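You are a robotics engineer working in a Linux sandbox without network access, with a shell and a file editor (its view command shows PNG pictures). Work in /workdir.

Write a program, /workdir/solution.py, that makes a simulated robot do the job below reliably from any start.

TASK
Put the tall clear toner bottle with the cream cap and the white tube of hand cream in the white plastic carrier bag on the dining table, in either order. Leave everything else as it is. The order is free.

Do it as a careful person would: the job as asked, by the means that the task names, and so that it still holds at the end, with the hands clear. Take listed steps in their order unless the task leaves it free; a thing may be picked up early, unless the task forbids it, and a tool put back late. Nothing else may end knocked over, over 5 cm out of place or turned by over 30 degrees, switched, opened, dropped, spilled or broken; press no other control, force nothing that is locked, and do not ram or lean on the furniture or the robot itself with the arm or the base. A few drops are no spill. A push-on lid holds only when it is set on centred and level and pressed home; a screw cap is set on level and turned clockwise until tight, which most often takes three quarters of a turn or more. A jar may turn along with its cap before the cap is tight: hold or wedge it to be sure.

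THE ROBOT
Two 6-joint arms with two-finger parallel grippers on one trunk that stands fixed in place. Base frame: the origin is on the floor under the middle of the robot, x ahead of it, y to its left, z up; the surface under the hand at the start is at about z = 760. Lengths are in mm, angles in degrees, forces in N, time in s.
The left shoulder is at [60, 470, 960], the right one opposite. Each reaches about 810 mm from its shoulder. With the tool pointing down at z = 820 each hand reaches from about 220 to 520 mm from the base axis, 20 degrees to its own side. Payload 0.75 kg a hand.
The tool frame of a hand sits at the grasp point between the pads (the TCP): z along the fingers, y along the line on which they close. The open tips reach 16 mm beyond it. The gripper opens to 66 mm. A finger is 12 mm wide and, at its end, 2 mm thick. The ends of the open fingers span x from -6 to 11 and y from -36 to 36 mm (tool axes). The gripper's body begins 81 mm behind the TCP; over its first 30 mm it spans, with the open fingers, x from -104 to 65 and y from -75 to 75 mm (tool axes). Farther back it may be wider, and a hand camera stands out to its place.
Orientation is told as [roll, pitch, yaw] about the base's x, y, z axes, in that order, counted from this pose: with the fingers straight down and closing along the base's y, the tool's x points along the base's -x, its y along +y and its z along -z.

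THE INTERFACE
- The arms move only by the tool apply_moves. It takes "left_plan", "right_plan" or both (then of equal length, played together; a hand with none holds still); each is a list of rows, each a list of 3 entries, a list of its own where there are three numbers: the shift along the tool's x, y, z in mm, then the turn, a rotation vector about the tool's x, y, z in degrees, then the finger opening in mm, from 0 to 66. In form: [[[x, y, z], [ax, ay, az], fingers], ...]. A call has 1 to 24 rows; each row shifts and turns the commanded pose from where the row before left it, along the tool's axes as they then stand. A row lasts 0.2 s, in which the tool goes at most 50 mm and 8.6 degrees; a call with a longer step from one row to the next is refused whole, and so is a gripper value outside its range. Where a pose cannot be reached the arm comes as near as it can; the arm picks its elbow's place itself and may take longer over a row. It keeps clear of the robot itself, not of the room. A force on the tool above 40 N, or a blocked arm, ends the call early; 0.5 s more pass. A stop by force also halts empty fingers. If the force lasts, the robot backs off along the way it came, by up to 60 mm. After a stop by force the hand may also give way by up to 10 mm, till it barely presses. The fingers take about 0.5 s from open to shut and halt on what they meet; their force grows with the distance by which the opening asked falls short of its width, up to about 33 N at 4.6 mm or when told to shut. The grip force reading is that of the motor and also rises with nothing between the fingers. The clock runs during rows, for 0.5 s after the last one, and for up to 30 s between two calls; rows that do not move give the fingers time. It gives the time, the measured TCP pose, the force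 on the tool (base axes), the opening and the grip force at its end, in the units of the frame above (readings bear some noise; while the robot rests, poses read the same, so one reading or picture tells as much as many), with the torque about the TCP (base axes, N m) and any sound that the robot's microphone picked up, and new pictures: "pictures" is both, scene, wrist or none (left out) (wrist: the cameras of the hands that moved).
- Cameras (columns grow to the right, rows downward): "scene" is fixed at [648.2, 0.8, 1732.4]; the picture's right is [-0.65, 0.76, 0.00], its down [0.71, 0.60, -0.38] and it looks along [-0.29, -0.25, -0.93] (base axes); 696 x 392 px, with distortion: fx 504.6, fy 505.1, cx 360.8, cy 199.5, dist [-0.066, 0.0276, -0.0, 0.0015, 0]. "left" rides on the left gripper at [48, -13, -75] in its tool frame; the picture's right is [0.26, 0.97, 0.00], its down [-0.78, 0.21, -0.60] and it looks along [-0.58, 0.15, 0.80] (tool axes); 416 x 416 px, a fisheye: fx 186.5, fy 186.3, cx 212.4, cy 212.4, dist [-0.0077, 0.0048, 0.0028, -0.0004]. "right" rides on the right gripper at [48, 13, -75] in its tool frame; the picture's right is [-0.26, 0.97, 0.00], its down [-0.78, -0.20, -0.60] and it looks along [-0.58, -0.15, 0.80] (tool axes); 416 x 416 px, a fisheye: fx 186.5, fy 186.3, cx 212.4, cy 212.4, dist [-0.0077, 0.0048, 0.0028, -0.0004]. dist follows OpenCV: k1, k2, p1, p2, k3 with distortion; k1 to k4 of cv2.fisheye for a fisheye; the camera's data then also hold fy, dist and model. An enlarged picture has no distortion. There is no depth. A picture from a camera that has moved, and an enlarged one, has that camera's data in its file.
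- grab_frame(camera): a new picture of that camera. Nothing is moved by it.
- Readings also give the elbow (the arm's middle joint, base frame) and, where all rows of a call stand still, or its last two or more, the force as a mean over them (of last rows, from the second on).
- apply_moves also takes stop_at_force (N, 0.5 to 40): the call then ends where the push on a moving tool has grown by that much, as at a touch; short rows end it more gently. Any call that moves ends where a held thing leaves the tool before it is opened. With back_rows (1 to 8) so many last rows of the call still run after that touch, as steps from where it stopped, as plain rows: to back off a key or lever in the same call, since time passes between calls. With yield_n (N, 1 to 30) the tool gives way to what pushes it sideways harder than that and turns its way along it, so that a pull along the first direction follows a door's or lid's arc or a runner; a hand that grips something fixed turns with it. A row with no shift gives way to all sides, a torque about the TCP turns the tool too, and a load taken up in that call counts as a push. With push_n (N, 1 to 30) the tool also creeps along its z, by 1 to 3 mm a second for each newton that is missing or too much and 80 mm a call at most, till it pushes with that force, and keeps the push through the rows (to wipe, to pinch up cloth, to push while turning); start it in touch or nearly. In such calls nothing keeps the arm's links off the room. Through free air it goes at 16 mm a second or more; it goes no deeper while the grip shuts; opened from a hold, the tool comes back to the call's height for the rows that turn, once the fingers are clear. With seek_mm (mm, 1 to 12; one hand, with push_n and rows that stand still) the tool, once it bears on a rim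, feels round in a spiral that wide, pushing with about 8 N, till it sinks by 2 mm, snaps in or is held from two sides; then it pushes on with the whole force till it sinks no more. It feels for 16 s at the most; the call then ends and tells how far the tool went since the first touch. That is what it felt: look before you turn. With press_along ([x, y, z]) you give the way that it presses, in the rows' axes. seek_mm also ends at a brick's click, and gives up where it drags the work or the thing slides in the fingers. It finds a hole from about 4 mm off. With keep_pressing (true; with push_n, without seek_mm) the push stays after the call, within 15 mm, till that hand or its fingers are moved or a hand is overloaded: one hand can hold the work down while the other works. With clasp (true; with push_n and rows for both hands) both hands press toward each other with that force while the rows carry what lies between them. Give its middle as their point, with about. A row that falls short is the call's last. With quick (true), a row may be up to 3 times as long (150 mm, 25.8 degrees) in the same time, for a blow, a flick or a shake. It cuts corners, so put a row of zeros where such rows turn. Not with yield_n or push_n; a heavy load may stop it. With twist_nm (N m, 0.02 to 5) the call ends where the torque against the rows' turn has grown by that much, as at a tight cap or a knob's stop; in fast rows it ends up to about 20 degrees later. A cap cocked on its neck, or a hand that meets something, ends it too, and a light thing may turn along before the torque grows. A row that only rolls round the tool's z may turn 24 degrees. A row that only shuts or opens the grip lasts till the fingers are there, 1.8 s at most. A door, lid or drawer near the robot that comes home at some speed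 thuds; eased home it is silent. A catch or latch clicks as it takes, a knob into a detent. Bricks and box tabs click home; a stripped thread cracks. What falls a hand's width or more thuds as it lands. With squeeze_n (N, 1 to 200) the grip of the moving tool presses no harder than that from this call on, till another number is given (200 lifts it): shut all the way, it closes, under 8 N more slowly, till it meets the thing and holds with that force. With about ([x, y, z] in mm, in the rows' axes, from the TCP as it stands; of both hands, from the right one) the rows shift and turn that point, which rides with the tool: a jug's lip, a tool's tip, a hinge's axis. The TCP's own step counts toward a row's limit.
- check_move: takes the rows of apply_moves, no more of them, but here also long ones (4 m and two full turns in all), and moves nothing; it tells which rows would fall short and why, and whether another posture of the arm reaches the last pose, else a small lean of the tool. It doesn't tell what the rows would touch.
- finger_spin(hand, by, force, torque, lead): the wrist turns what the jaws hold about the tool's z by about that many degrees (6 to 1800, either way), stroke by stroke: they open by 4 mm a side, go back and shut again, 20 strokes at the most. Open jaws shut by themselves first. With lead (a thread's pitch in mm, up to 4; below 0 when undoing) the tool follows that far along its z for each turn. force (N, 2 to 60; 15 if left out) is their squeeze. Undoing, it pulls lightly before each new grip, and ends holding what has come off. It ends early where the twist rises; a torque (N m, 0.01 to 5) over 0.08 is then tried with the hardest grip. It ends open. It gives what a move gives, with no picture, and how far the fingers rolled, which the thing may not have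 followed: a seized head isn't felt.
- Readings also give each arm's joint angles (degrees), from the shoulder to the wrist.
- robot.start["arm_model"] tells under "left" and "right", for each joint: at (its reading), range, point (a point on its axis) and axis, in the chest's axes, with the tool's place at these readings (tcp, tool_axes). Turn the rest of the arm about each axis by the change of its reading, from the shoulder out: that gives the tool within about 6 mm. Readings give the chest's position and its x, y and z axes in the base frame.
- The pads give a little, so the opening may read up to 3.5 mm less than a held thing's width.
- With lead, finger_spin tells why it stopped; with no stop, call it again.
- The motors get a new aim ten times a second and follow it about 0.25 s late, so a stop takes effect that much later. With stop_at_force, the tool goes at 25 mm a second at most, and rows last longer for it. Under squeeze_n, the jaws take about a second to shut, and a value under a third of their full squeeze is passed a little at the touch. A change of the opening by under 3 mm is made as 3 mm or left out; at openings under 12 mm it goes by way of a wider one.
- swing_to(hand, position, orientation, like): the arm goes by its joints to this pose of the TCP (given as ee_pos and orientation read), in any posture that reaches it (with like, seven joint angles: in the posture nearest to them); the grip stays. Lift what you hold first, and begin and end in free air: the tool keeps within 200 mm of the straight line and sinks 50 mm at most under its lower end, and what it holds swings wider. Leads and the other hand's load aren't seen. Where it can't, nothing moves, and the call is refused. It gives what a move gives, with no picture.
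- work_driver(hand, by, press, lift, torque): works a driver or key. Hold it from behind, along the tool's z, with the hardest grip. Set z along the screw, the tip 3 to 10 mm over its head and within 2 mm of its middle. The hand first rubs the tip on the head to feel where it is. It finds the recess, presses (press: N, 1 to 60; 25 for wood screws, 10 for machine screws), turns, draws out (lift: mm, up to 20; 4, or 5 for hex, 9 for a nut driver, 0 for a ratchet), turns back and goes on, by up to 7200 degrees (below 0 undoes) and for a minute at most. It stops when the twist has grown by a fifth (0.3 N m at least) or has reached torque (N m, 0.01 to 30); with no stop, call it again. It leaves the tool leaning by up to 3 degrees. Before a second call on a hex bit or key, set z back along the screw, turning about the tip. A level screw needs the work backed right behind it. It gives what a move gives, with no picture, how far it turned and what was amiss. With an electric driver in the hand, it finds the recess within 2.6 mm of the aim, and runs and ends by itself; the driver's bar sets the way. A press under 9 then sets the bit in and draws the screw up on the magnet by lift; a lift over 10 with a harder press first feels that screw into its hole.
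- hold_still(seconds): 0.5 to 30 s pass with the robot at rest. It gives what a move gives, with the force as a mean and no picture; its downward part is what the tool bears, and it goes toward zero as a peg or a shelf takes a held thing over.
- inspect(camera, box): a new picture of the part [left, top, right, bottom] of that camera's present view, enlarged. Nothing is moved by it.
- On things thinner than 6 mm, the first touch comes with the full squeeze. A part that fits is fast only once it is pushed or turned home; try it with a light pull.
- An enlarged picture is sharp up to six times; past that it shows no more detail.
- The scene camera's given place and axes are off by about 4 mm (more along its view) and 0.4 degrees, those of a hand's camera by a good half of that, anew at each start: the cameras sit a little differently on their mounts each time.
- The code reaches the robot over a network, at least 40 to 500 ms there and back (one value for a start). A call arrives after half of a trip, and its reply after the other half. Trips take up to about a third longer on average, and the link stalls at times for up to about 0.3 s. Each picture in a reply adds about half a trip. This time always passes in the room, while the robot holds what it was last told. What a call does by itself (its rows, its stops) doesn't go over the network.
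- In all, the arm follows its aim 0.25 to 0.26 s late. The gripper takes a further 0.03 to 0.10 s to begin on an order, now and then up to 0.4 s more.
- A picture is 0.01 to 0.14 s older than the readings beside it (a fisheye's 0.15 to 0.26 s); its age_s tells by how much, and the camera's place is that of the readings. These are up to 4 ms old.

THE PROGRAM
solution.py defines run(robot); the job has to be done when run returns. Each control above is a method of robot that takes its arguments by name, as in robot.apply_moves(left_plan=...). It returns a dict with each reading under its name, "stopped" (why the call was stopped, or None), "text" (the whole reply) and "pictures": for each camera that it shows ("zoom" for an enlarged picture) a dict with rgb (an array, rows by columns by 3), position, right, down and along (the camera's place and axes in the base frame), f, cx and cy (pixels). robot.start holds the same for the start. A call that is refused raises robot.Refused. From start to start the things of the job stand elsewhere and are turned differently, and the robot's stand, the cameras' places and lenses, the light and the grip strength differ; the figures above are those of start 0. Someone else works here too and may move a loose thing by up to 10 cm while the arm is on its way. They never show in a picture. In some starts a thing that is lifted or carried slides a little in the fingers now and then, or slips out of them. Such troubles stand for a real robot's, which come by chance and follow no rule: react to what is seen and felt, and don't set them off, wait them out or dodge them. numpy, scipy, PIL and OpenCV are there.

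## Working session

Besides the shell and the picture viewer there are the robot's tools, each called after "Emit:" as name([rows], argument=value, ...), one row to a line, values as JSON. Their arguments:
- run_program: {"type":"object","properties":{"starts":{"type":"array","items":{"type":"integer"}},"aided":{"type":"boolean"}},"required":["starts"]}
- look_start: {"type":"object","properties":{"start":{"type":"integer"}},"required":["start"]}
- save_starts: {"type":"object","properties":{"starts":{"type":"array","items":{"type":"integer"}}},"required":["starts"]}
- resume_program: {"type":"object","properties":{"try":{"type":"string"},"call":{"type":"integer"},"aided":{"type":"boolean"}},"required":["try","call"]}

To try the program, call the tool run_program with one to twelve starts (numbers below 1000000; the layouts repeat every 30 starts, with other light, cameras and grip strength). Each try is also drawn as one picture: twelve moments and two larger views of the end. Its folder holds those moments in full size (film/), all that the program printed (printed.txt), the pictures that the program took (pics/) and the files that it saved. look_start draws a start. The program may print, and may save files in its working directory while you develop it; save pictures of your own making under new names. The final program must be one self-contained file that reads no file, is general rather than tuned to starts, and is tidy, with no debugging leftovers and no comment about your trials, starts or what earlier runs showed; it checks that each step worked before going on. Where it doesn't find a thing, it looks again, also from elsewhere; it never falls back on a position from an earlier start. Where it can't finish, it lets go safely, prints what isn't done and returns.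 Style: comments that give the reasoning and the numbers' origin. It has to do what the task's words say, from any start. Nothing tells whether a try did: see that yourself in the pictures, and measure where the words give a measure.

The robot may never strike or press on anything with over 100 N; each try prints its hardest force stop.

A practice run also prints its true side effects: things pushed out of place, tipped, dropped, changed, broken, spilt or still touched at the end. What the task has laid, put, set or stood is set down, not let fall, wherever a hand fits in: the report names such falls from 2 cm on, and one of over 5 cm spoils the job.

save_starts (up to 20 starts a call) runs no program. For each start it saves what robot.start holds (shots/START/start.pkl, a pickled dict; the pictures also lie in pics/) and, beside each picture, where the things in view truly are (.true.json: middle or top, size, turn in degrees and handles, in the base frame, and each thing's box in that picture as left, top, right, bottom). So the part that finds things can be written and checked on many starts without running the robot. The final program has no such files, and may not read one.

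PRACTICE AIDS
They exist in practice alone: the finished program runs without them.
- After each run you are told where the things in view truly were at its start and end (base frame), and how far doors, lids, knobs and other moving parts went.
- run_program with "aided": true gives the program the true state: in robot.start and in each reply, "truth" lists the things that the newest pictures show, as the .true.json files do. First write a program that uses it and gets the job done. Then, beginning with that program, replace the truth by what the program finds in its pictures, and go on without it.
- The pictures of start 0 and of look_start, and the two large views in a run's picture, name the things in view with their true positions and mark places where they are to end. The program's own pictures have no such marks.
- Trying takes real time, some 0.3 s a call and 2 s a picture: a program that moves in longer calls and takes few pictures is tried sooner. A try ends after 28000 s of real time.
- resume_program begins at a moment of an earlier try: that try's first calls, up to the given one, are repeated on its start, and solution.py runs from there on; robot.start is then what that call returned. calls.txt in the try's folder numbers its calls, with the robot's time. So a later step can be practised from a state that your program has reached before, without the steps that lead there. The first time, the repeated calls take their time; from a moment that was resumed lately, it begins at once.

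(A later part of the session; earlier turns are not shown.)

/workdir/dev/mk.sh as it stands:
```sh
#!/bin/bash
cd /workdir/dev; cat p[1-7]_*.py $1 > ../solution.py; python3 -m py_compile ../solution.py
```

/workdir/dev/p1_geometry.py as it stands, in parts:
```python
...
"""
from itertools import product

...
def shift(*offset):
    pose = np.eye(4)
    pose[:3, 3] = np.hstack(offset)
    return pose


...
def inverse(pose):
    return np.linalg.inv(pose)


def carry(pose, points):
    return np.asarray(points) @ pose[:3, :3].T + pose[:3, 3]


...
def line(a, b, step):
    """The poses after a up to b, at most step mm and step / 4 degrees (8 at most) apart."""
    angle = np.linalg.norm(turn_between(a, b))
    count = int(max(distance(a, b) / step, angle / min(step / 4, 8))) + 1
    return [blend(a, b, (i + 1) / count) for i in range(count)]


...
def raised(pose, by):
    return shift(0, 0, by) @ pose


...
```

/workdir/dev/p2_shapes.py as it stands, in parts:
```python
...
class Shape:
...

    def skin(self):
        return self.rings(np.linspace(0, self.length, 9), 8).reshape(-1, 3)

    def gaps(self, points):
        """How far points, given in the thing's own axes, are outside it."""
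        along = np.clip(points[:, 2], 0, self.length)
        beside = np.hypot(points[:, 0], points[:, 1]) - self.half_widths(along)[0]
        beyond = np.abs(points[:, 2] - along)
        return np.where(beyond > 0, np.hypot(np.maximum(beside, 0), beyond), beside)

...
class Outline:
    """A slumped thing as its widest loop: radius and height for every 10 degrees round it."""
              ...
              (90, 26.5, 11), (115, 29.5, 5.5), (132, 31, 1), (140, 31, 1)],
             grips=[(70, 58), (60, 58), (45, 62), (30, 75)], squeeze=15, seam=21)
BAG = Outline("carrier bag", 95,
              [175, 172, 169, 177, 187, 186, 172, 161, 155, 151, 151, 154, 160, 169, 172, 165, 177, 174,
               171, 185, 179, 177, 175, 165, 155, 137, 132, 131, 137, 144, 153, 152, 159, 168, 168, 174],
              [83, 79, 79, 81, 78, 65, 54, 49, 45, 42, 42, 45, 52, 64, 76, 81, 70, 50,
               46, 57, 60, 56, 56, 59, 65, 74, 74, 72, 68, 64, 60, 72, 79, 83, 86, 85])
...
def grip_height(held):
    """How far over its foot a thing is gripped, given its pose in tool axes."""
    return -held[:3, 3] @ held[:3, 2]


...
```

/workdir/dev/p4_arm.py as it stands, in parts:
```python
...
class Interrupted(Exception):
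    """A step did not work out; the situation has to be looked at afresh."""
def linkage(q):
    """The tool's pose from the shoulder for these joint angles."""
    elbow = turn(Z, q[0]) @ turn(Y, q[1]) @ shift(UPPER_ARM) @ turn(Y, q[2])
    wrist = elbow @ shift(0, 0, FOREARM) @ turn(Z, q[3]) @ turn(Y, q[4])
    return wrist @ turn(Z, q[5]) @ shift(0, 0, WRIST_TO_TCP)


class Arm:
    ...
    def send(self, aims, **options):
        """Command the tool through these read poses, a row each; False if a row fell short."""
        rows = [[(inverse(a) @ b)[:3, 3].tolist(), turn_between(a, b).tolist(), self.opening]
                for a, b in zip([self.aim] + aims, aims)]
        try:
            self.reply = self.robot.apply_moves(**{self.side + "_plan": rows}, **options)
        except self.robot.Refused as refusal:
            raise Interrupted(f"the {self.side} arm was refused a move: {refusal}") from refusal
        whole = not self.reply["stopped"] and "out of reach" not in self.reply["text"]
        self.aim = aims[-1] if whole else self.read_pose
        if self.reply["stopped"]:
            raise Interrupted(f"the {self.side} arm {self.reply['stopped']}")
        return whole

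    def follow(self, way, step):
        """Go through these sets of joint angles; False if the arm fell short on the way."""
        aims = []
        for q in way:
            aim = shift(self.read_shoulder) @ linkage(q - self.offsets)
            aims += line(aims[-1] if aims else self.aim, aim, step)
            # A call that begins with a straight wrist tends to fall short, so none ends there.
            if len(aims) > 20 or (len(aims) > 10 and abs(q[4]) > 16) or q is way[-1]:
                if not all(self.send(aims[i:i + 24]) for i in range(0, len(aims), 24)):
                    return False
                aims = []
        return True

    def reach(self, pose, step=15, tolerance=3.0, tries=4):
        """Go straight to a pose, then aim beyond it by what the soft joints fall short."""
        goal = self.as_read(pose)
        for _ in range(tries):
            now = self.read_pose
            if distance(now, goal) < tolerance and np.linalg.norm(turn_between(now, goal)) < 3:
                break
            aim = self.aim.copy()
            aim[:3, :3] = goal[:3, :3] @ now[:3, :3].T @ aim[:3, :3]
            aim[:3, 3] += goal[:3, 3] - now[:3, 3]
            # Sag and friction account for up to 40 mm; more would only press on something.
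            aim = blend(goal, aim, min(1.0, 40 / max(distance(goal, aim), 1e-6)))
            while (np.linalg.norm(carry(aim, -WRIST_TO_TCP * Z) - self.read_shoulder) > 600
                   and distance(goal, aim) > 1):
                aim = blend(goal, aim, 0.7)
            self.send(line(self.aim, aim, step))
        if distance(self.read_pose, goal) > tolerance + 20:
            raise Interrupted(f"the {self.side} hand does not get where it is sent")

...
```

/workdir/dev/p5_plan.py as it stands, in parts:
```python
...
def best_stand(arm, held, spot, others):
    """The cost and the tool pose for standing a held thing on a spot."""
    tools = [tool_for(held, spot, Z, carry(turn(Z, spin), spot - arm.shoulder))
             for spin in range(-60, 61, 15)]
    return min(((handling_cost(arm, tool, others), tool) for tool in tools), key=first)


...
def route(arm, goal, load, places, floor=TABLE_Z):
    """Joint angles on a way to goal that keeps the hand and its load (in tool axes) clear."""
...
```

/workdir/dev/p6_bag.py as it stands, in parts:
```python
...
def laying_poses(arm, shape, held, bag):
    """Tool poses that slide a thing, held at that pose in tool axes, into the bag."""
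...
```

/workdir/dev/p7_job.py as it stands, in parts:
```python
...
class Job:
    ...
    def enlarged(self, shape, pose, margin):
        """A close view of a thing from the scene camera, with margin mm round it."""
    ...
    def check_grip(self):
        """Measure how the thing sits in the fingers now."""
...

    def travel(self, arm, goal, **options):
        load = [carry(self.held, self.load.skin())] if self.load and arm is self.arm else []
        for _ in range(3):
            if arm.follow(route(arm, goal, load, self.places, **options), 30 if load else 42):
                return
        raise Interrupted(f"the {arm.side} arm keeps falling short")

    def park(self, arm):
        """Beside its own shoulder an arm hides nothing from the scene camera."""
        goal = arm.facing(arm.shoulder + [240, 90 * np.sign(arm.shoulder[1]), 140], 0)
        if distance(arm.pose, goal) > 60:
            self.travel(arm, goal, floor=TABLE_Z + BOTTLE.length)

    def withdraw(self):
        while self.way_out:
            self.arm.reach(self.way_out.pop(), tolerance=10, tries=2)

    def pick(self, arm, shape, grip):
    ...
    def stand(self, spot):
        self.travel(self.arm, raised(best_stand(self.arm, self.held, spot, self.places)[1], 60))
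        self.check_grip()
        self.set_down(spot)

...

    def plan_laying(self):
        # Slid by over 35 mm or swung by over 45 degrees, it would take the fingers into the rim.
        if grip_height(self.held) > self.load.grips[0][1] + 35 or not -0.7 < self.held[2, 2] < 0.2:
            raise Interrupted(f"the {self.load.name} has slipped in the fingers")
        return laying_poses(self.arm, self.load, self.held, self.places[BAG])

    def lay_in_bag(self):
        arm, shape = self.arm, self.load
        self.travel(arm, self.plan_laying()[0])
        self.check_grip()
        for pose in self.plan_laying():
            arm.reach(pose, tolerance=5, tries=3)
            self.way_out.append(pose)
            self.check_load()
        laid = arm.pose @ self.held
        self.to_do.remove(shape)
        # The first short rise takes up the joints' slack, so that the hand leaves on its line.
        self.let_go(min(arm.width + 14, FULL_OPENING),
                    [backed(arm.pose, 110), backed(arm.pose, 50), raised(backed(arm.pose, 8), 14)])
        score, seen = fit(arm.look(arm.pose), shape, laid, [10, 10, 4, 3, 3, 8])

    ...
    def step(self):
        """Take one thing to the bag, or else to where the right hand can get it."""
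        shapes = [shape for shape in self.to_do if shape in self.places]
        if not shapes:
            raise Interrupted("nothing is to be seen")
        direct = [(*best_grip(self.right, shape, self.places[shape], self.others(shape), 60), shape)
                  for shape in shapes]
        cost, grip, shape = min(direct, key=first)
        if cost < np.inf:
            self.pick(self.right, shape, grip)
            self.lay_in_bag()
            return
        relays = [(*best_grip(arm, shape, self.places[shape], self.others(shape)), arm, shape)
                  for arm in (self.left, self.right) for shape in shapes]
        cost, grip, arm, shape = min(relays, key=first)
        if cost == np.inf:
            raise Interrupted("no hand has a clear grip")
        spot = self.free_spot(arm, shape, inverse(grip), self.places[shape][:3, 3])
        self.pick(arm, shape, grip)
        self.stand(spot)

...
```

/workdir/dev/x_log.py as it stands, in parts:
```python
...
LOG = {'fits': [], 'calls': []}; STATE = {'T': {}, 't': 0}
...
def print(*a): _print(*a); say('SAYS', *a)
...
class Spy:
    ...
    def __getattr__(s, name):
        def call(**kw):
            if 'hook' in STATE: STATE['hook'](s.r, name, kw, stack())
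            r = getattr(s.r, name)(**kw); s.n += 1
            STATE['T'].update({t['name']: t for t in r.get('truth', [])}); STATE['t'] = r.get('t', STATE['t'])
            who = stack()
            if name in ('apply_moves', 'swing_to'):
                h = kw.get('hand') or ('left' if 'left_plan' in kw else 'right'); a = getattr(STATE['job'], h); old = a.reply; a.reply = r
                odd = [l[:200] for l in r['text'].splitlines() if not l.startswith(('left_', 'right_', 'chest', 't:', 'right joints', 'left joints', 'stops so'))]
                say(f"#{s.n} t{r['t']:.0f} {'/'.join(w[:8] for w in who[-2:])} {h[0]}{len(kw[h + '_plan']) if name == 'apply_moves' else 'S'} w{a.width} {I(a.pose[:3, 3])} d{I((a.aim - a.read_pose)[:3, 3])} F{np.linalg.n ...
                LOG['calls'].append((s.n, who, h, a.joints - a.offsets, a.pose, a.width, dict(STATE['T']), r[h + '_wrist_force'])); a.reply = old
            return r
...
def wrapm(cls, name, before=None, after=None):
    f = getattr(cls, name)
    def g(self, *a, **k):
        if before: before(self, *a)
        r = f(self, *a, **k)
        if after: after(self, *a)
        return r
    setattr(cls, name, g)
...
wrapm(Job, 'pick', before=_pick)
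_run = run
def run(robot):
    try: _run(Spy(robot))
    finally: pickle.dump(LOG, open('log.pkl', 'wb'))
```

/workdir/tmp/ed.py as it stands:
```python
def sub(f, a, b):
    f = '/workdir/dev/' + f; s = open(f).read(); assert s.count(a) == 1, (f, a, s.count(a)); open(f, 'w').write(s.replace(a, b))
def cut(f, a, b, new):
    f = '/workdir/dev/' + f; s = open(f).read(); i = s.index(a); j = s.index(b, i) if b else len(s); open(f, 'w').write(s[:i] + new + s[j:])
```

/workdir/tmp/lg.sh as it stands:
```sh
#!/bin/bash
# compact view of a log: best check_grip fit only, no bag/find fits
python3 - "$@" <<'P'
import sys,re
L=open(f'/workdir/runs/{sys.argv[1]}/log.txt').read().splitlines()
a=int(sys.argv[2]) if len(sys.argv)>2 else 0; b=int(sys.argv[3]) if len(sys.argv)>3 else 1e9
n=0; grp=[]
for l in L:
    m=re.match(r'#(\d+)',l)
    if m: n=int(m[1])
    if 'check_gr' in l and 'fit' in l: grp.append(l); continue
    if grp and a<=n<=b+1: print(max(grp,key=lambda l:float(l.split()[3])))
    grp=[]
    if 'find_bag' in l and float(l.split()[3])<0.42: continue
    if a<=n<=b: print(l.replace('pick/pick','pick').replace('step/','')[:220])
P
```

```bash
cd /workdir && bash tmp/lg.sh 015_start20 | grep -n -B14 -A14 "keeps falling" | cut -c1-260 | head -60; bash tmp/lg.sh 015_start11 | tail -22
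```

```text
164-     fit pick/sight han 0.63 moved [-5 2 0] err [-3 -3 0]
165-     cal right [ 0.8  0.  -0.4 -4.3 -0.7  1.1] [-2.6 -2.5  0.5]
166-#150 t220 pick r3 w65.9 [408 -18 842] d[-9 -16 5] F14
167-     fit pick/sight han 0.57 moved [2 2 1] err [2 -2 1]
168-#152 t221 pick r2 w65.9 [422 3 833] d[-5 -13 25] F14
169-     fit pick/sight han 0.59 moved [0 0 -1] err [2 -2 0]
170-#154 t223 pick r4 w65.9 [448 37 816] d[-16 -26 31] F17
171-#155 t225 pick r3 w37.0 [449 37 815] d[10 7 17] F13 han[442 38 830]t0
172-#156 t226 pick/withdraw r3 w36.8 [448 33 833] d[11 10 -1] F20 han[441 34 848]t1
173-#157 t227 pick/withdraw r2 w36.8 [448 36 852] d[11 7 22] F20 han[440 36 866]t0
174-     fit pick/check_gr han 0.49 moved [-1 3 -7] s 54 off [3 2 -9] ang 19 err [1 -6 2]
175-#159 t231 lay_in_b/travel r12 w36.8 [449 19 984] d[14 22 -90] F7 han[444 20 997]t5 right hand out of reach, approached as far as the arm can: row 9 (row 9: the arm can't take that pose from this posture; short by 15.0 mm
176-#160 t232 lay_in_b/travel r11 w36.8 [450 19 984] d[-1 1 0] F8 han[446 18 997]t6 right hand out of reach, approached as far as the arm can: row 1 (row 1: the arm can't take that pose from this posture; short by 3.0 mm and
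177-#161 t232 lay_in_b/travel r11 w36.8 [451 18 984] d[0 0 -1] F8 right hand out of reach, approached as far as the arm can: row 1 (row 1: the arm can't take that pose from this posture; short by 3.0 mm and 3.0 degrees)
178:SAYS Looking again, because the right arm keeps falling short.
179-     fit recover/check_gr han 0.46 moved [-3 0 -2] s 53 off [3 2 -9] ang 19 err [-1 -6 4]
180-#163 t236 recover/set_down r12 w36.8 [460 37 890] d[-14 -14 96] F16 han[452 37 904]t3
181-#164 t237 recover/set_down r2 w36.8 [456 39 872] d[0 -1 -1] F13 han[448 39 887]t2
182-#165 t238 recover/set_down r4 w36.8 [454 40 836] d[-4 -1 18] F13 han[447 40 851]t2
183-#166 t239 recover/set_down r1 w36.8 [454 41 831] d[-4 -3 -12] F15 han[447 40 845]t2
184-#167 t240 recover/set_down r1 w36.8 [454 41 826] d[-4 -3 -12] F14 han[447 40 840]t2
185-#168 t241 recover/set_down r1 w36.8 [454 41 821] d[-4 -3 -12] F16 han[447 41 835]t2
186-#169 t242 recover/set_down r1 w36.8 [454 41 816] d[-4 -3 -12] F16 han[447 41 831]t2
187-#170 t242 recover/set_down r1 w36.8 [456 43 816] d[-5 -5 -17] F16 han[448 43 830]t1
188-#171 t243 recover/set_down r1 w36.6 [456 44 815] d[-7 -6 -22] F19 han[450 44 830]t0
189-#172 t245 set_down/let_go r3 w65.8 [456 43 810] d[-6 -5 -21] F8 han[450 45 830]t0
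190-#173 t246 let_go/withdraw r4 w65.8 [429 6 804] d[21 32 -16] F19
191-#174 t247 let_go/withdraw r2 w65.8 [429 10 830] d[-5 -5 -22] F19
192-#175 t248 let_go/withdraw r3 w65.8 [404 -21 846] d[21 31 -13] F17
#114 t178 lay_in_b/travel r11 w32.5 [518 -156 978] d[-29 131 -38] F11 han[529 -152 989]t51
#115 t180 lay_in_b/travel r11 w32.5 [475 -304 1078] d[41 149 -77] F9 han[482 -303 1090]t54
#116 t183 lay_in_b/travel r11 w32.5 [559 -280 928] d[-86 -28 168] F26 han[565 -278 941]t53
     fit lay_in_b/check_gr han 0.37 moved [-2 -1 -1] s 55 off [3 -2 -8] ang 20 err [-7 -10 2]
#118 t185 lay_in_b r1 w32.5 [565 -281 926] d[-2 -1 1] F15 han[571 -279 938]t54
#119 t187 lay_in_b r7 w32.5 [566 -272 837] d[2 -10 88] F6 han[572 -271 850]t53
#120 t188 lay_in_b r1 w32.5 [564 -272 833] d[2 -1 -1] F7 han[569 -270 846]t53
#121 t189 lay_in_b r3 w32.5 [558 -243 819] d[5 -29 8] F5 han[563 -243 830]t63
#122 t190 lay_in_b r4 w32.5 [555 -221 804] d[3 -24 10] F8 han[561 -224 813]t74 pla[639 -242 799]
#123 t192 lay_in_b r4 w32.5 [555 -218 779] d[0 -5 21] F12 ton[615 -216 784]t90 han[561 -222 785]t85 pla[640 -241 799]
#124 t193 lay_in_b/let_go r3 w45.9 [556 -219 779] d[-2 -2 -7] F9 ton[622 -215 784]t90 pla[638 -241 799]
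#125 t194 let_go/withdraw r2 w46.3 [548 -223 778] d[6 2 -7] F7 ton[616 -216 784]t90 han[558 -224 785]t85 pla[632 -243 798]
#126 t195 let_go/withdraw r2 w46.5 [552 -222 795] d[1 -2 -1] F10
#127 t196 let_go/withdraw r3 w46.5 [561 -232 829] d[-1 12 -13] F26 pla[633 -243 798]
#128 t198 let_go/withdraw r4 w46.5 [554 -256 879] d[9 22 -31] F9 pla[633 -242 798]
     fit lay_in_b han 0.40 moved [-1 -7 1] err [-4 -14 3]
#130 t201 park/travel r11 w46.5 [501 -353 1067] d[55 97 -166] F23
#131 t204 park/travel r11 w46.5 [410 -500 1094] d[84 148 -15] F18
#132 t206 park/travel r9 w46.5 [299 -571 1093] d[106 74 10] F14
     fit survey/find_bag car 0.63 moved [0 -1 0] err [-8 -4 0]
     fit survey/find_bag car 0.63 moved [-7 0 0] err [-8 -4 0]
SAYS Both things are in the bag.
```

```bash
cd /workdir && grep -h "out of reach" runs/01[45]*/log.txt | cut -c1-400; python3 - <<'P'
exec(open('/workdir/tmp/lib.py').read())
L=pickle.load(open('runs/015_start20/log.pkl','rb'))
for n,who,h,q,pose,w,T,F in L['calls']:
    if 155<=n<=164 or n>195 and 'travel' in who and n<215: print(n,who[-2:],q,pose[:3,3])
print(open('start0/pics/000_right.json').read()[:300])
s=pickle.load(open('shots/0/start.pkl','rb')); print(s['arm_model']['right'])
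P
```

```text
#68 t105 lay_in_b/travel r11 w44.8 [254 1 947] d[-22 12 -21] F12 ton[252 4 940]t5 right hand out of reach, approached as far as the arm can: row 5 (row 5: the arm can't take that pose from this posture; short by 9.0 mm and 3.0 degrees)
#91 t131 lay_in_b/let_go r3 w56.2 [603 -172 788] d[-7 -9 -19] F5 ton[599 -167 783]t90 pla[642 -182 802] right hand out of reach, approached as far as the arm can: row 1 (row 1: the arm can't take that pose from this posture; short by 0.0 mm and 3.0 degrees)
#159 t231 lay_in_b/travel r12 w36.8 [449 19 984] d[14 22 -90] F7 han[444 20 997]t5 right hand out of reach, approached as far as the arm can: row 9 (row 9: the arm can't take that pose from this posture; short by 15.0 mm and 5.0 degrees)
#160 t232 lay_in_b/travel r11 w36.8 [450 19 984] d[-1 1 0] F8 han[446 18 997]t6 right hand out of reach, approached as far as the arm can: row 1 (row 1: the arm can't take that pose from this posture; short by 3.0 mm and 3.0 degrees)
#161 t232 lay_in_b/travel r11 w36.8 [451 18 984] d[0 0 -1] F8 right hand out of reach, approached as far as the arm can: row 1 (row 1: the arm can't take that pose from this posture; short by 3.0 mm and 3.0 degrees)
155 ['step', 'pick'] [ 51.6  48.4  92.4   4.1 -29.7  -0.8] [449.4  36.9 815.1]
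156 ['pick', 'withdraw'] [ 51.6  44.8  93.7   5.  -25.6  -1.8] [448.5  33.4 833.4]
157 ['pick', 'withdraw'] [ 51.6  42.8  94.2   3.6 -25.4  -0.5] [447.6  35.7 851.6]
159 ['lay_in_bag', 'travel'] [ 50.9  25.1  92.6  25.4  -1.6 -18.4] [449.3  19.  983.9]
160 ['lay_in_bag', 'travel'] [ 50.7  25.1  92.2  27.2  -0.7 -19.6] [450.4  18.5 984.3]
161 ['lay_in_bag', 'travel'] [ 50.6  25.1  92.1  27.4  -0.5 -19.4] [451.1  18.1 984.5]
163 ['recover', 'set_down'] [ 51.5  39.5  93.    9.1 -23.2  -4.4] [459.7  36.8 889.8]
164 ['recover', 'set_down'] [ 51.8  41.4  92.8   8.3 -24.   -3.9] [455.8  38.9 872.4]
199 ['lay_in_bag', 'travel'] [45.6 31.8 81.8  0.4 18.6 27. ] [497.8 -15.3 934.2]
200 ['lay_in_bag', 'travel'] [37.9 25.4 69.1 -5.9 61.8 62.7] [ 517.4 -142.3 1005.3]
201 ['lay_in_bag', 'travel'] [ 30.5  20.2  57.6 -11.5  98.5  95.9] [ 484.1 -274.9 1094.5]
202 ['lay_in_bag', 'travel'] [ 29.6  41.7  51.2 -11.4  83.9  99. ] [ 566.  -235.1  939.2]
{"position": [354.7, -336.8, 1164.2], "right": [0.2551, 0.9669, -0.0028], "down": [0.782, -0.2046, 0.5887], "along": [0.5686, -0.1523, -0.8083], "f": 186.5, "cx": 212.4, "cy": 212.4, "fy": 186.3, "dist": [-0.0077, 0.0048, 0.0028, -0.0004], "model": "fisheye", "age_s": 0.203}
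{'at': [19.4, 1.19, 0.0, 83.06, 0.16, 96.32, 19.25], 'range': [[-175.0, 175.0], [-104.0, 70.0], [0.0, 0.0], [2.0, 178.0], [-175.0, 175.0], [-105.0, 126.0], [-175.0, 175.0]], 'point': [[60.0, -470.0, -48.1], [60.0, -470.0, 0.0], [60.0, -470.0, 0.0], [122.0, -448.2, 298.7], [309.7, -382.1, 318.7], [403.6, -349.0, 328.8], [402.5, -349.1, 224.0]], 'axis': [[0.0, 0.0, 1.0], [-0.3321, 0.9433, 0.0], [0.0, 0.0, 0.0], [-0.3321, 0.9433, 0.0], [0.9385, 0.3304, 0.1002], [-0.3323, 0.9432, 0.0027], [-0.0104, -0.0008, -0.9999]], 'slides': [False, False, False, False, False, False, False], 'tcp': [401.6, -349.2, 129.0], 'tool_axes': [[-1.0, -0.002, 0.0096], [-0.002, 1.0, -0.0008], [-0.0096, -0.0008, -1.0]]}
```

```bash
cd /workdir && cat > dev/x_exp.py <<'P'


def run(robot):
    np.set_printoptions(precision=1, suppress=True, linewidth=200)
    def show(tag, r):
        print(tag, r.get('right_ee_pos'), r.get('right_orientation'), r.get('right_joint angles'), '|', ' / '.join(l for l in r['text'].splitlines() if not l.startswith(('left_', 'right_', 'chest', 't:'))))
    show('start', robot.start)
    print(robot.start.keys())
    r = robot.check_move(right_plan=[[[0, 0, 0], [0, 0, 0], 0]]); print(r)
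    r = robot.check_move(right_plan=[[[0, 0, 5], [0, 5, 0], 0], [[0, 0, 5], [5, 0, 0], 0]]); print(r)
    r = robot.apply_moves(right_plan=[[[0, 0, 0], [0, 0, 0], 0]] * 3); show('zero', r)
    try:
        r = robot.swing_to(hand='right', position=r['right_ee_pos'], orientation=r['right_orientation'], like=r['right_joint angles']); show('swing', r)
    except robot.Refused as e: print('refused', e)
    r = robot.apply_moves(right_plan=[[[0, 0, 0], [0, 0, 0], 0]] * 3); show('zero', r)
    r = robot.apply_moves(right_plan=[[[0, 0, 5], [0, 0, 0], 0]] * 3, stop_at_force=0.5); show('force', r)
P
bash dev/mk.sh x_exp.py
```

```text
(no output)
```

Emit:
resume_program(try="015_start20", call=159, aided=true)

```text
start 20: the program ran to its end; ended at 235 s after 6 calls; force stops 0; side effects: cream tube is still touched; picture: runs/016_start20/film.png
truly, at the start (base frame, mm): toner bottle middle [389.0, 298.0, 859.0], turned 148.0 degrees; plastic carrier bag middle [644.0, -198.0, 806.0]; hand cream tube middle [527.0, 289.0, 830.0], turned -144.0 degrees; toner bottle cap middle [389.0, 298.0, 953.0], turned 148.0 degrees
truly, at the end (base frame, mm): toner bottle middle [595.0, -170.0, 784.0], turned -173.0 degrees; plastic carrier bag middle [631.0, -184.0, 801.0]; hand cream tube middle [445.0, 19.0, 987.0], turned -174.0 degrees; toner bottle cap middle [606.0, -263.0, 784.0], turned -173.0 degrees
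truly, parts that move: wipe pack lid turns from 0 (shut) to 160 (open) degrees: -0 at the start, -0 to -0 on the way, -0 at the end
ped': None, 'text': 'every row is in reach', 'every row is in reach': '', 'truth': [{'name': 'toner bottle', 'centre': [595.0, -170.0, 784.0], 'size': [48.0, 48.0, 198.0], 'yaw': -173.0, 'tilt': 90, 'foot_top_z': [753.0, 815.0]}, {'name': 'plastic carrier bag', 'centre': [631.0, -184.0, 801.0], 'corners': [[776.0, -259.0, 804.0], [738.0, -28.0, 829.0], [489.0, -83.0, 821.0], [518.0, -314.0, 800.0]], 'top_z': 854.0}, {'name': 'hand cream tube', 'centre': [444.0, 20.0, 997.0], 'size': [62.0, 40.0, 140.0], 'yaw': -173.0, 'tilt': 5, 'foot_top_z': [925.0, 1070.0]}, {'name': 'toner bottle cap', 'centre': [606.0, -263.0, 784.0], 'size': [28.0, 28.0, 16.0], 'yaw': -173.0, 'tilt': 90, 'foot_top_z': [766.0, 802.0]}], 'pictures': {}}
{'stopped': None, 'text': "right hand would fall short: row 1 (row 1: the arm can't take that pose from this posture; short by 5.0 mm and 5.0 degrees; another posture of the arm reaches the last pose)", 'right hand would fall short': "row 1 (row 1: the arm can't take that pose from this posture; short by 5.0 mm and 5.0 degrees; another posture of the arm reaches the last pose)", 'truth': [{'name': 'toner bottle', 'centre': [595.0, -170.0, 784.0], 'size': [48.0, 48.0, 198.0], 'yaw': -173.0, 'tilt': 90, 'foot_top_z': [753.0, 815.0]}, {'name': 'plastic carrier bag', 'centre': [631.0, -184.0, 801.0], 'corners': [[776.0, -259.0, 804.0], [738.0, -28.0, 829.0], [489.0, -83.0, 821.0], [518.0, -314.0, 800.0]], 'top_z': 854.0}, {'name': 'hand cream tube', 'centre': [444.0, 20.0, 997.0], 'size': [62.0, 40.0, 140.0], 'yaw': -173.0, 'tilt': 5, 'foot_top_z': [925.0, 1070.0]}, {'name': 'toner bottle cap', 'centre': [606.0, -263.0, 784.0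], 'size': [28.0, 28.0, 16.0], 'yaw': -173.0, 'tilt': 90, 'foot_top_z': [766.0, 802.0]}], 'pictures': {}}
zero [457.1, 14.4, 979.3] [13.6, -63.1, 34.9] [50.9, 25.1, 0.0, 92.5, 25.6, -1.6, -18.5] | right joints allow a turn about the tool's z of: [260.0, -160.0]
swing [457.4, 13.9, 974.6] [13.3, -62.5, 35.1] [50.9, 25.5, 0.0, 92.5, 31.9, -1.5, -24.7] | 
zero [457.3, 13.6, 973.7] [13.2, -62.5, 35.1] [50.9, 25.5, 0.0, 92.6, 31.9, -1.5, -24.7] | right joints allow a turn about the tool's z of: [230.0, -190.0]
force [457.2, 14.0, 968.6] [13.0, -62.0, 35.4] [50.9, 26.0, 0.0, 92.5, 32.0, -1.5, -24.8] | right joints allow a turn about the tool's z of: [230.0, -190.0] / stopped in row 2 (right hand): the force on the tool changed by as much as was asked; the commanded pose now lies on the row's line, as far along as the tool got
```

```bash
cd /workdir && cat tmp/t2.py; cat tmp/ed.py
```

```text
exec(open('/workdir/tmp/lib.py').read())
for s in range(30):
    class R: start=pickle.load(open(f'shots/{s}/start.pkl','rb'))
    T=json.load(open(f'shots/{s}/pics/000_scene.true.json')); T=T if isinstance(T,list) else T['things']; T={t['name']:t for t in T}
    j=Job(R); j.places={BAG:shift(T['plastic carrier bag']['centre'][:2],760),BOTTLE:tpose(T,BOTTLE),TUBE:tpose(T,TUBE)}
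    j.table=Table(Picture(R.start['pictures']['scene'],.7)); j.table.bare[:]=False; c=j.table.cells; j.table.bare=(c[...,0]>200)&(c[...,0]<600)&(c[...,1]<200)&(BAG.gaps(carry(inverse(j.places[BAG]),c.reshape(-1,3))).reshape(c.shape[:2])>0)
    out=[]
    def pick(arm,shape,grip):
        tool=j.places[shape]@grip; out.append(f"{arm.side[0]} {shape.name[:4]} a{np.degrees(np.arccos(-grip[2,2])):.0f} c{handling_cost(arm,tool,j.others(shape)):.1f}"); viewpoint(j.right,middle(BAG,j.places[BAG]),(10,20,30,40)); viewpoint(arm,middle(shape,j.places[shape]),(50,40,30,20,10))
        j.arm,j.load,j.held=arm,shape,inverse(grip); del j.places[shape]
    def lay(): w=laying_poses(j.right,j.load,j.held,j.places[BAG]); out.append('bag lean %.0f |'%np.degrees(np.arcsin(abs(w[-1][2,1])))); j.to_do.remove(j.load)
    def stand(spot): j.places[j.load]=shift(spot); out.append(f'{spot[:2]} |')
    j.pick,j.lay_in_bag,j.stand=pick,lay,stand
    t=time.time()
    try:
        for _ in range(5):
            if j.to_do: j.step()
    except Interrupted as e: out.append(str(e))
    print(s,*out,'%.1fs'%(time.time()-t))
def sub(f, a, b):
    f = '/workdir/dev/' + f; s = open(f).read(); assert s.count(a) == 1, (f, a, s.count(a)); open(f, 'w').write(s.replace(a, b))
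def cut(f, a, b, new):
    f = '/workdir/dev/' + f; s = open(f).read(); i = s.index(a); j = s.index(b, i) if b else len(s); open(f, 'w').write(s[:i] + new + s[j:])
```

```bash
cd /workdir && python3 - <<'P'
exec(open('tmp/ed.py').read())
sub('p2_shapes.py',"squeeze=15, seam=21","squeeze=30, seam=21")
sub('p2_shapes.py',"""    def gaps(self, points):
        radii = np.interp""","""    def skin(self):
        return self.rim

    def gaps(self, points):
        radii = np.interp""")
sub('p2_shapes.py','Outline("carrier bag", 95,','Outline("carrier bag", 82,')
cut('p4_arm.py','        whole = not self.reply','    def reach(','''        self.aim = aims[-1]
        if self.reply["stopped"]:
            self.aim = self.read_pose
            raise Interrupted(f"the {self.side} arm {self.reply['stopped']}")
        if "out of reach" in self.reply["text"]:
            self.hold_here()
            return False
        return True

    def hold_here(self):
        """Command the pose that the arm has, since a row that fell short leaves its aim unknown."""
        self.aim = self.read_pose
        with suppress(self.robot.Refused):
            self.reply = self.robot.swing_to(
                hand=self.side, position=self.reply[self.side + "_ee_pos"],
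                orientation=self.reply[self.side + "_orientation"], like=self.reply[self.side + "_joint angles"])

    def follow(self, way, step):
        """Go through these sets of joint angles; False if the arm fell short or its load slid."""
        aims, width = [], self.width
        for q in way:
            aim = shift(self.read_shoulder) @ linkage(q - self.offsets)
            aims += line(aims[-1] if aims else self.aim, aim, step)
            # A call that begins with a straight wrist tends to fall short, so none ends there.
            if len(aims) > 20 or (len(aims) > 10 and abs(q[4]) > 16) or q is way[-1]:
                whole = all(self.send(aims[i:i + 24]) for i in range(0, len(aims), 24))
                # Both things taper upward, so the fingers close in as one slides down.
                if not whole or width - self.width > 1.5:
                    return False
                aims = []
        return True

''')
sub('p1_geometry.py','from itertools import product','from contextlib import suppress\nfrom itertools import product')
cut('p7_job.py','    def travel(','    def park(','''    def travel(self, arm, goal, **options):
        for _ in range(3):
            if arm.follow(route(arm, goal, [], self.places, **options), 42):
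                return
        raise Interrupted(f"the {arm.side} arm keeps falling short")

    def carry_to(self, goal):
        """Take the load to goal(), which is asked anew whenever the grip has been measured."""
        for _ in range(6):
            load = [carry(self.held, self.load.skin())]
            arrived = self.arm.follow(route(self.arm, goal(), load, self.places), 30)
            self.check_grip()
            if arrived:
                return
        raise Interrupted(f"the {self.arm.side} arm does not get there with the {self.load.name}")

''')
sub('p7_job.py','''        self.travel(self.arm, raised(best_stand(self.arm, self.held, spot, self.places)[1], 60))
        self.check_grip()
''','''        self.carry_to(lambda: raised(best_stand(self.arm, self.held, spot, self.places)[1], 60))
''')
cut('p7_job.py','    def plan_laying(','        for pose in self.plan_laying():','''    def plan_laying(self):
        # A thing that has slid is gripped anew, but over the bag the nearest safe place is in it.
        slid = grip_height(self.held) > self.load.grips[0][1] + 25 and not self.is_over_bag(self.arm.pose)
        # Swung by over 45 degrees, it would take the hand into the table.
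        if slid or not -0.7 < self.held[2, 2] < 0.2:
            raise Interrupted(f"the {self.load.name} has slipped in the fingers")
        return laying_poses(self.arm, self.load, self.held, self.places[BAG])

    def is_over_bag(self, pose):
        return BAG.gaps(carry(inverse(self.places[BAG]), [pose[:3, 3]]) * [1, 1, 0])[0] < 0

    def lay_in_bag(self):
        arm, shape = self.arm, self.load
        self.carry_to(lambda: self.plan_laying()[0])
''')
sub('x_log.py',"_run = run",'''def _bagshot(self):
    if len(self.to_do) < 2 or len(self.places) < 3:
        p = self.enlarged(BAG, self.places[BAG], 10); LOG.setdefault('bags', []).append((p.data, self.scene.data, dict(self.places)[BAG], dict(STATE['T']), [s.name for s in self.to_do]))
wrapm(Job, 'survey', after=_bagshot)
_run = run''')
sub('x_log.py',"h = kw.get('hand') or","h = kw.get('hand') or")
sub('p7_job.py','''        shapes = [shape for shape in self.to_do if shape in self.places]
        if not shapes:
            raise Interrupted("nothing is to be seen")''','''        shapes = [shape for shape in self.to_do if shape in self.places]
        if not shapes:
            raise SystemError("nothing is to be seen")''')
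sub('x_log.py',"    try: _run(Spy(robot))\n","    try: _run(Spy(robot))\n    except SystemError as e: print(e)\n")
P
bash dev/mk.sh x_log.py
```

```text
(no output)
```

Emit:
run_program(starts=[4,7,2,3,9,16,19,21,25,26,27,28], aided=true)

```text
start 4: the program ran to its end; ended at 182 s after 95 calls; force stops 0; side effects: carrier bag was pushed out of place; picture: runs/017_start4/film.png
truly, at the start (base frame, mm): toner bottle middle [558.0, -20.0, 859.0], turned -4.0 degrees; plastic carrier bag middle [694.0, -247.0, 806.0]; hand cream tube middle [452.0, 84.0, 830.0], turned -89.0 degrees; toner bottle cap middle [558.0, -20.0, 953.0], turned -4.0 degrees
truly, at the end (base frame, mm): toner bottle middle [662.0, -123.0, 785.0], turned 167.0 degrees; plastic carrier bag middle [667.0, -111.0, 786.0]; hand cream tube middle [599.0, -184.0, 773.0], turned -127.0 degrees
truly, parts that move: wipe pack lid turns from 0 (shut) to 160 (open) degrees: -0 at the start, -0 to -0 on the way, -0 at the end
Looking again, because the right hand does not get where it is sent.
Both things are in the bag.

start 7: the program ran to its end; ended at 155 s after 93 calls; force stops 0; side effects: none; picture: runs/017_start7/film.png
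truly, at the start (base frame, mm): toner bottle middle [281.0, 61.0, 859.0], turned 90.0 degrees; plastic carrier bag middle [644.0, -297.0, 806.0]; hand cream tube middle [357.0, -64.0, 830.0], turned -115.0 degrees; toner bottle cap middle [281.0, 61.0, 953.0], turned 90.0 degrees
truly, at the end (base frame, mm): toner bottle middle [575.0, -277.0, 783.0], turned -170.0 degrees; plastic carrier bag middle [606.0, -310.0, 797.0]; hand cream tube middle [514.0, -295.0, 773.0], turned -175.0 degrees
truly, parts that move: wipe pack lid turns from 0 (shut) to 160 (open) degrees: -0 at the start, -0 to -0 on the way, -0 at the end
Both things are in the bag.

start 2: the program ran to its end; ended at 194 s after 149 calls; force stops 0; side effects: cream tube is still touched; picture: runs/017_start2/film.png
truly, at the start (base frame, mm): toner bottle middle [315.0, -31.0, 859.0], turned -160.0 degrees; plastic carrier bag middle [644.0, -247.0, 806.0]; hand cream tube middle [412.0, 188.0, 830.0], turned 104.0 degrees; toner bottle cap middle [315.0, -31.0, 953.0], turned -160.0 degrees
truly, at the end (base frame, mm): toner bottle middle [603.0, -207.0, 784.0], turned 14.0 degrees; plastic carrier bag middle [635.0, -230.0, 803.0]; hand cream tube middle [462.0, 96.0, 831.0], turned 53.0 degrees; toner bottle cap middle [625.0, -299.0, 784.0], turned 14.0 degrees
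truly, parts that move: wipe pack lid turns from 0 (shut) to 160 (open) degrees: -0 at the start, -0 to -0 on the way, -0 at the end
Looking again, because the right arm stopped in row 5 (right hand): the held thing left the tool; the commanded pose is now the measured one.
Looking again, because the right hand does not get where it is sent.
Looking again, because the right hand does not get where it is sent.
Looking again, because the right hand does not get where it is sent.
Looking again, because the right hand does not get where it is sent.
Looking again, because the right hand does not get where it is sent.
Not in the bag: hand cream tube

start 3: the program ran to its end; ended at 144 s after 90 calls; force stops 0; side effects: none; picture: runs/017_start3/film.png
truly, at the start (base frame, mm): toner bottle middle [366.0, 18.0, 859.0], turned -118.0 degrees; plastic carrier bag middle [644.0, -198.0, 806.0]; hand cream tube middle [342.0, 132.0, 830.0], turned 53.0 degrees; toner bottle cap middle [366.0, 18.0, 953.0], turned -118.0 degrees
truly, at the end (base frame, mm): toner bottle middle [621.0, -161.0, 784.0], turned 17.0 degrees; plastic carrier bag middle [622.0, -192.0, 794.0]; hand cream tube middle [561.0, -177.0, 773.0], turned -178.0 degrees
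truly, parts that move: wipe pack lid turns from 0 (shut) to 160 (open) degrees: -0 at the start, -0 to -0 on the way, -0 at the end
Both things are in the bag.

start 9: the program ran to its end; ended at 263 s after 132 calls; force stops 0; side effects: none; picture: runs/017_start9/film.png
truly, at the start (base frame, mm): toner bottle middle [434.0, 20.0, 859.0], turned 69.0 degrees; plastic carrier bag middle [644.0, -247.0, 806.0]; hand cream tube middle [410.0, 139.0, 830.0], turned -70.0 degrees; toner bottle cap middle [434.0, 20.0, 953.0], turned 69.0 degrees
truly, at the end (base frame, mm): toner bottle middle [434.0, 20.0, 859.0], turned 69.0 degrees; plastic carrier bag middle [644.0, -247.0, 806.0]; hand cream tube middle [410.0, 139.0, 830.0], turned -70.0 degrees; toner bottle cap middle [434.0, 20.0, 953.0], turned 69.0 degrees
Looking again, because the right hand does not see the toner bottle where it was.
Looking again, because the right hand does not see the toner bottle where it was.
Looking again, because the right hand does not see the toner bottle where it was.
Looking again, because the right hand does not see the toner bottle where it was.
Looking again, because the right hand does not see the toner bottle where it was.
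Looking again, because the right hand does not see the toner bottle where it was.
Looking again, because the right hand does not see the toner bottle where it was.
Looking again, because the right hand does not see the toner bottle where it was.
Not in the bag: toner bottle, hand cream tube

start 16: the program ran to its end; ended at 188 s after 132 calls; force stops 0; side effects: none; picture: runs/017_start16/film.png
truly, at the start (base frame, mm): toner bottle middle [396.0, 98.0, 859.0], turned -166.0 degrees; plastic carrier bag middle [644.0, -247.0, 806.0]; hand cream tube middle [544.0, 137.0, 830.0], turned -53.0 degrees; toner bottle cap middle [396.0, 98.0, 953.0], turned -166.0 degrees
truly, at the end (base frame, mm): toner bottle middle [615.0, -214.0, 784.0], turned 17.0 degrees; plastic carrier bag middle [625.0, -243.0, 797.0]; hand cream tube middle [545.0, -228.0, 773.0], turned -167.0 degrees
truly, parts that move: wipe pack lid turns from 0 (shut) to 160 (open) degrees: -0 at the start, -0 to -0 on the way, -0 at the end
Both things are in the bag.

start 19: the program ran to its end; ended at 141 s after 91 calls; force stops 0; side effects: none; picture: runs/017_start19/film.png
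truly, at the start (base frame, mm): toner bottle middle [341.0, -7.0, 859.0], turned 159.0 degrees; plastic carrier bag middle [644.0, -248.0, 806.0]; hand cream tube middle [545.0, 3.0, 830.0], turned -23.0 degrees; toner bottle cap middle [341.0, -7.0, 953.0], turned 159.0 degrees
truly, at the end (base frame, mm): toner bottle middle [619.0, -218.0, 783.0], turned 13.0 degrees; plastic carrier bag middle [627.0, -253.0, 796.0]; hand cream tube middle [559.0, -234.0, 773.0], turned 177.0 degrees
Both things are in the bag.

start 21: the program ran to its end; ended at 212 s after 138 calls; force stops 0; side effects: none; picture: runs/017_start21/film.png
truly, at the start (base frame, mm): toner bottle middle [356.0, 122.0, 859.0], turned -34.0 degrees; plastic carrier bag middle [644.0, -247.0, 806.0]; hand cream tube middle [345.0, 227.0, 830.0], turned -71.0 degrees; toner bottle cap middle [356.0, 122.0, 953.0], turned -34.0 degrees
truly, at the end (base frame, mm): toner bottle middle [610.0, -204.0, 784.0], turned -161.0 degrees; plastic carrier bag middle [631.0, -240.0, 797.0]; hand cream tube middle [553.0, -209.0, 785.0], turned -145.0 degrees
truly, parts that move: wipe pack lid turns from 0 (shut) to 160 (open) degrees: -0 at the start, -0 to -0 on the way, -0 at the end
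Both things are in the bag.

start 25: the program ran to its end; ended at 151 s after 100 calls; force stops 0; side effects: carrier bag was pushed out of place; picture: runs/017_start25/film.png
truly, at the start (base frame, mm): toner bottle middle [257.0, 119.0, 859.0], turned 179.0 degrees; plastic carrier bag middle [644.0, -197.0, 806.0]; hand cream tube middle [445.0, 1.0, 830.0], turned -4.0 degrees; toner bottle cap middle [257.0, 119.0, 953.0], turned 180.0 degrees
truly, at the end (base frame, mm): toner bottle middle [515.0, -174.0, 784.0], turned 32.0 degrees; plastic carrier bag middle [582.0, -88.0, 788.0]; hand cream tube middle [533.0, -76.0, 773.0], turned -172.0 degrees
Both things are in the bag.

start 26: the program ran to its end; ended at 150 s after 96 calls; force stops 0; side effects: none; picture: runs/017_start26/film.png
truly, at the start (base frame, mm): toner bottle middle [237.0, -47.0, 859.0], turned -92.0 degrees; plastic carrier bag middle [644.0, -247.0, 806.0]; hand cream tube middle [499.0, 11.0, 830.0], turned -100.0 degrees; toner bottle cap middle [237.0, -47.0, 953.0], turned -92.0 degrees
truly, at the end (base frame, mm): toner bottle middle [577.0, -210.0, 783.0], turned 6.0 degrees; plastic carrier bag middle [616.0, -240.0, 796.0]; hand cream tube middle [514.0, -243.0, 773.0], turned 176.0 degrees
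truly, parts that move: wipe pack lid turns from 0 (shut) to 160 (open) degrees: -0 at the start, -0 to -0 on the way, -0 at the end
Both things are in the bag.

start 27: the program ran to its end; ended at 142 s after 96 calls; force stops 0; side effects: none; picture: runs/017_start27/film.png
truly, at the start (base frame, mm): toner bottle middle [367.0, 43.0, 859.0], turned -24.0 degrees; plastic carrier bag middle [644.0, -297.0, 806.0]; hand cream tube middle [351.0, 198.0, 830.0], turned -25.0 degrees; toner bottle cap middle [367.0, 43.0, 953.0], turned -24.0 degrees
truly, at the end (base frame, mm): toner bottle middle [621.0, -263.0, 784.0], turned -163.0 degrees; plastic carrier bag middle [631.0, -296.0, 796.0]; hand cream tube middle [556.0, -290.0, 773.0], turned -169.0 degrees
truly, parts that move: wipe pack lid turns from 0 (shut) to 160 (open) degrees: -0 at the start, -0 to -0 on the way, -0 at the end
Both things are in the bag.

start 28: the program ran to its end; ended at 174 s after 93 calls; force stops 0; side effects: none; picture: runs/017_start28/film.png
truly, at the start (base frame, mm): toner bottle middle [298.0, 20.0, 859.0], turned 70.0 degrees; plastic carrier bag middle [644.0, -197.0, 806.0]; hand cream tube middle [448.0, 119.0, 830.0], turned -143.0 degrees; toner bottle cap middle [298.0, 20.0, 953.0], turned 70.0 degrees
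truly, at the end (base frame, mm): toner bottle middle [612.0, -169.0, 783.0], turned -168.0 degrees; plastic carrier bag middle [636.0, -193.0, 795.0]; hand cream tube middle [566.0, -174.0, 779.0], turned 9.0 degrees
truly, parts that move: wipe pack lid turns from 0 (shut) to 160 (open) degrees: -0 at the start, -0 to -0 on the way, -0 at the end
Both things are in the bag.
```

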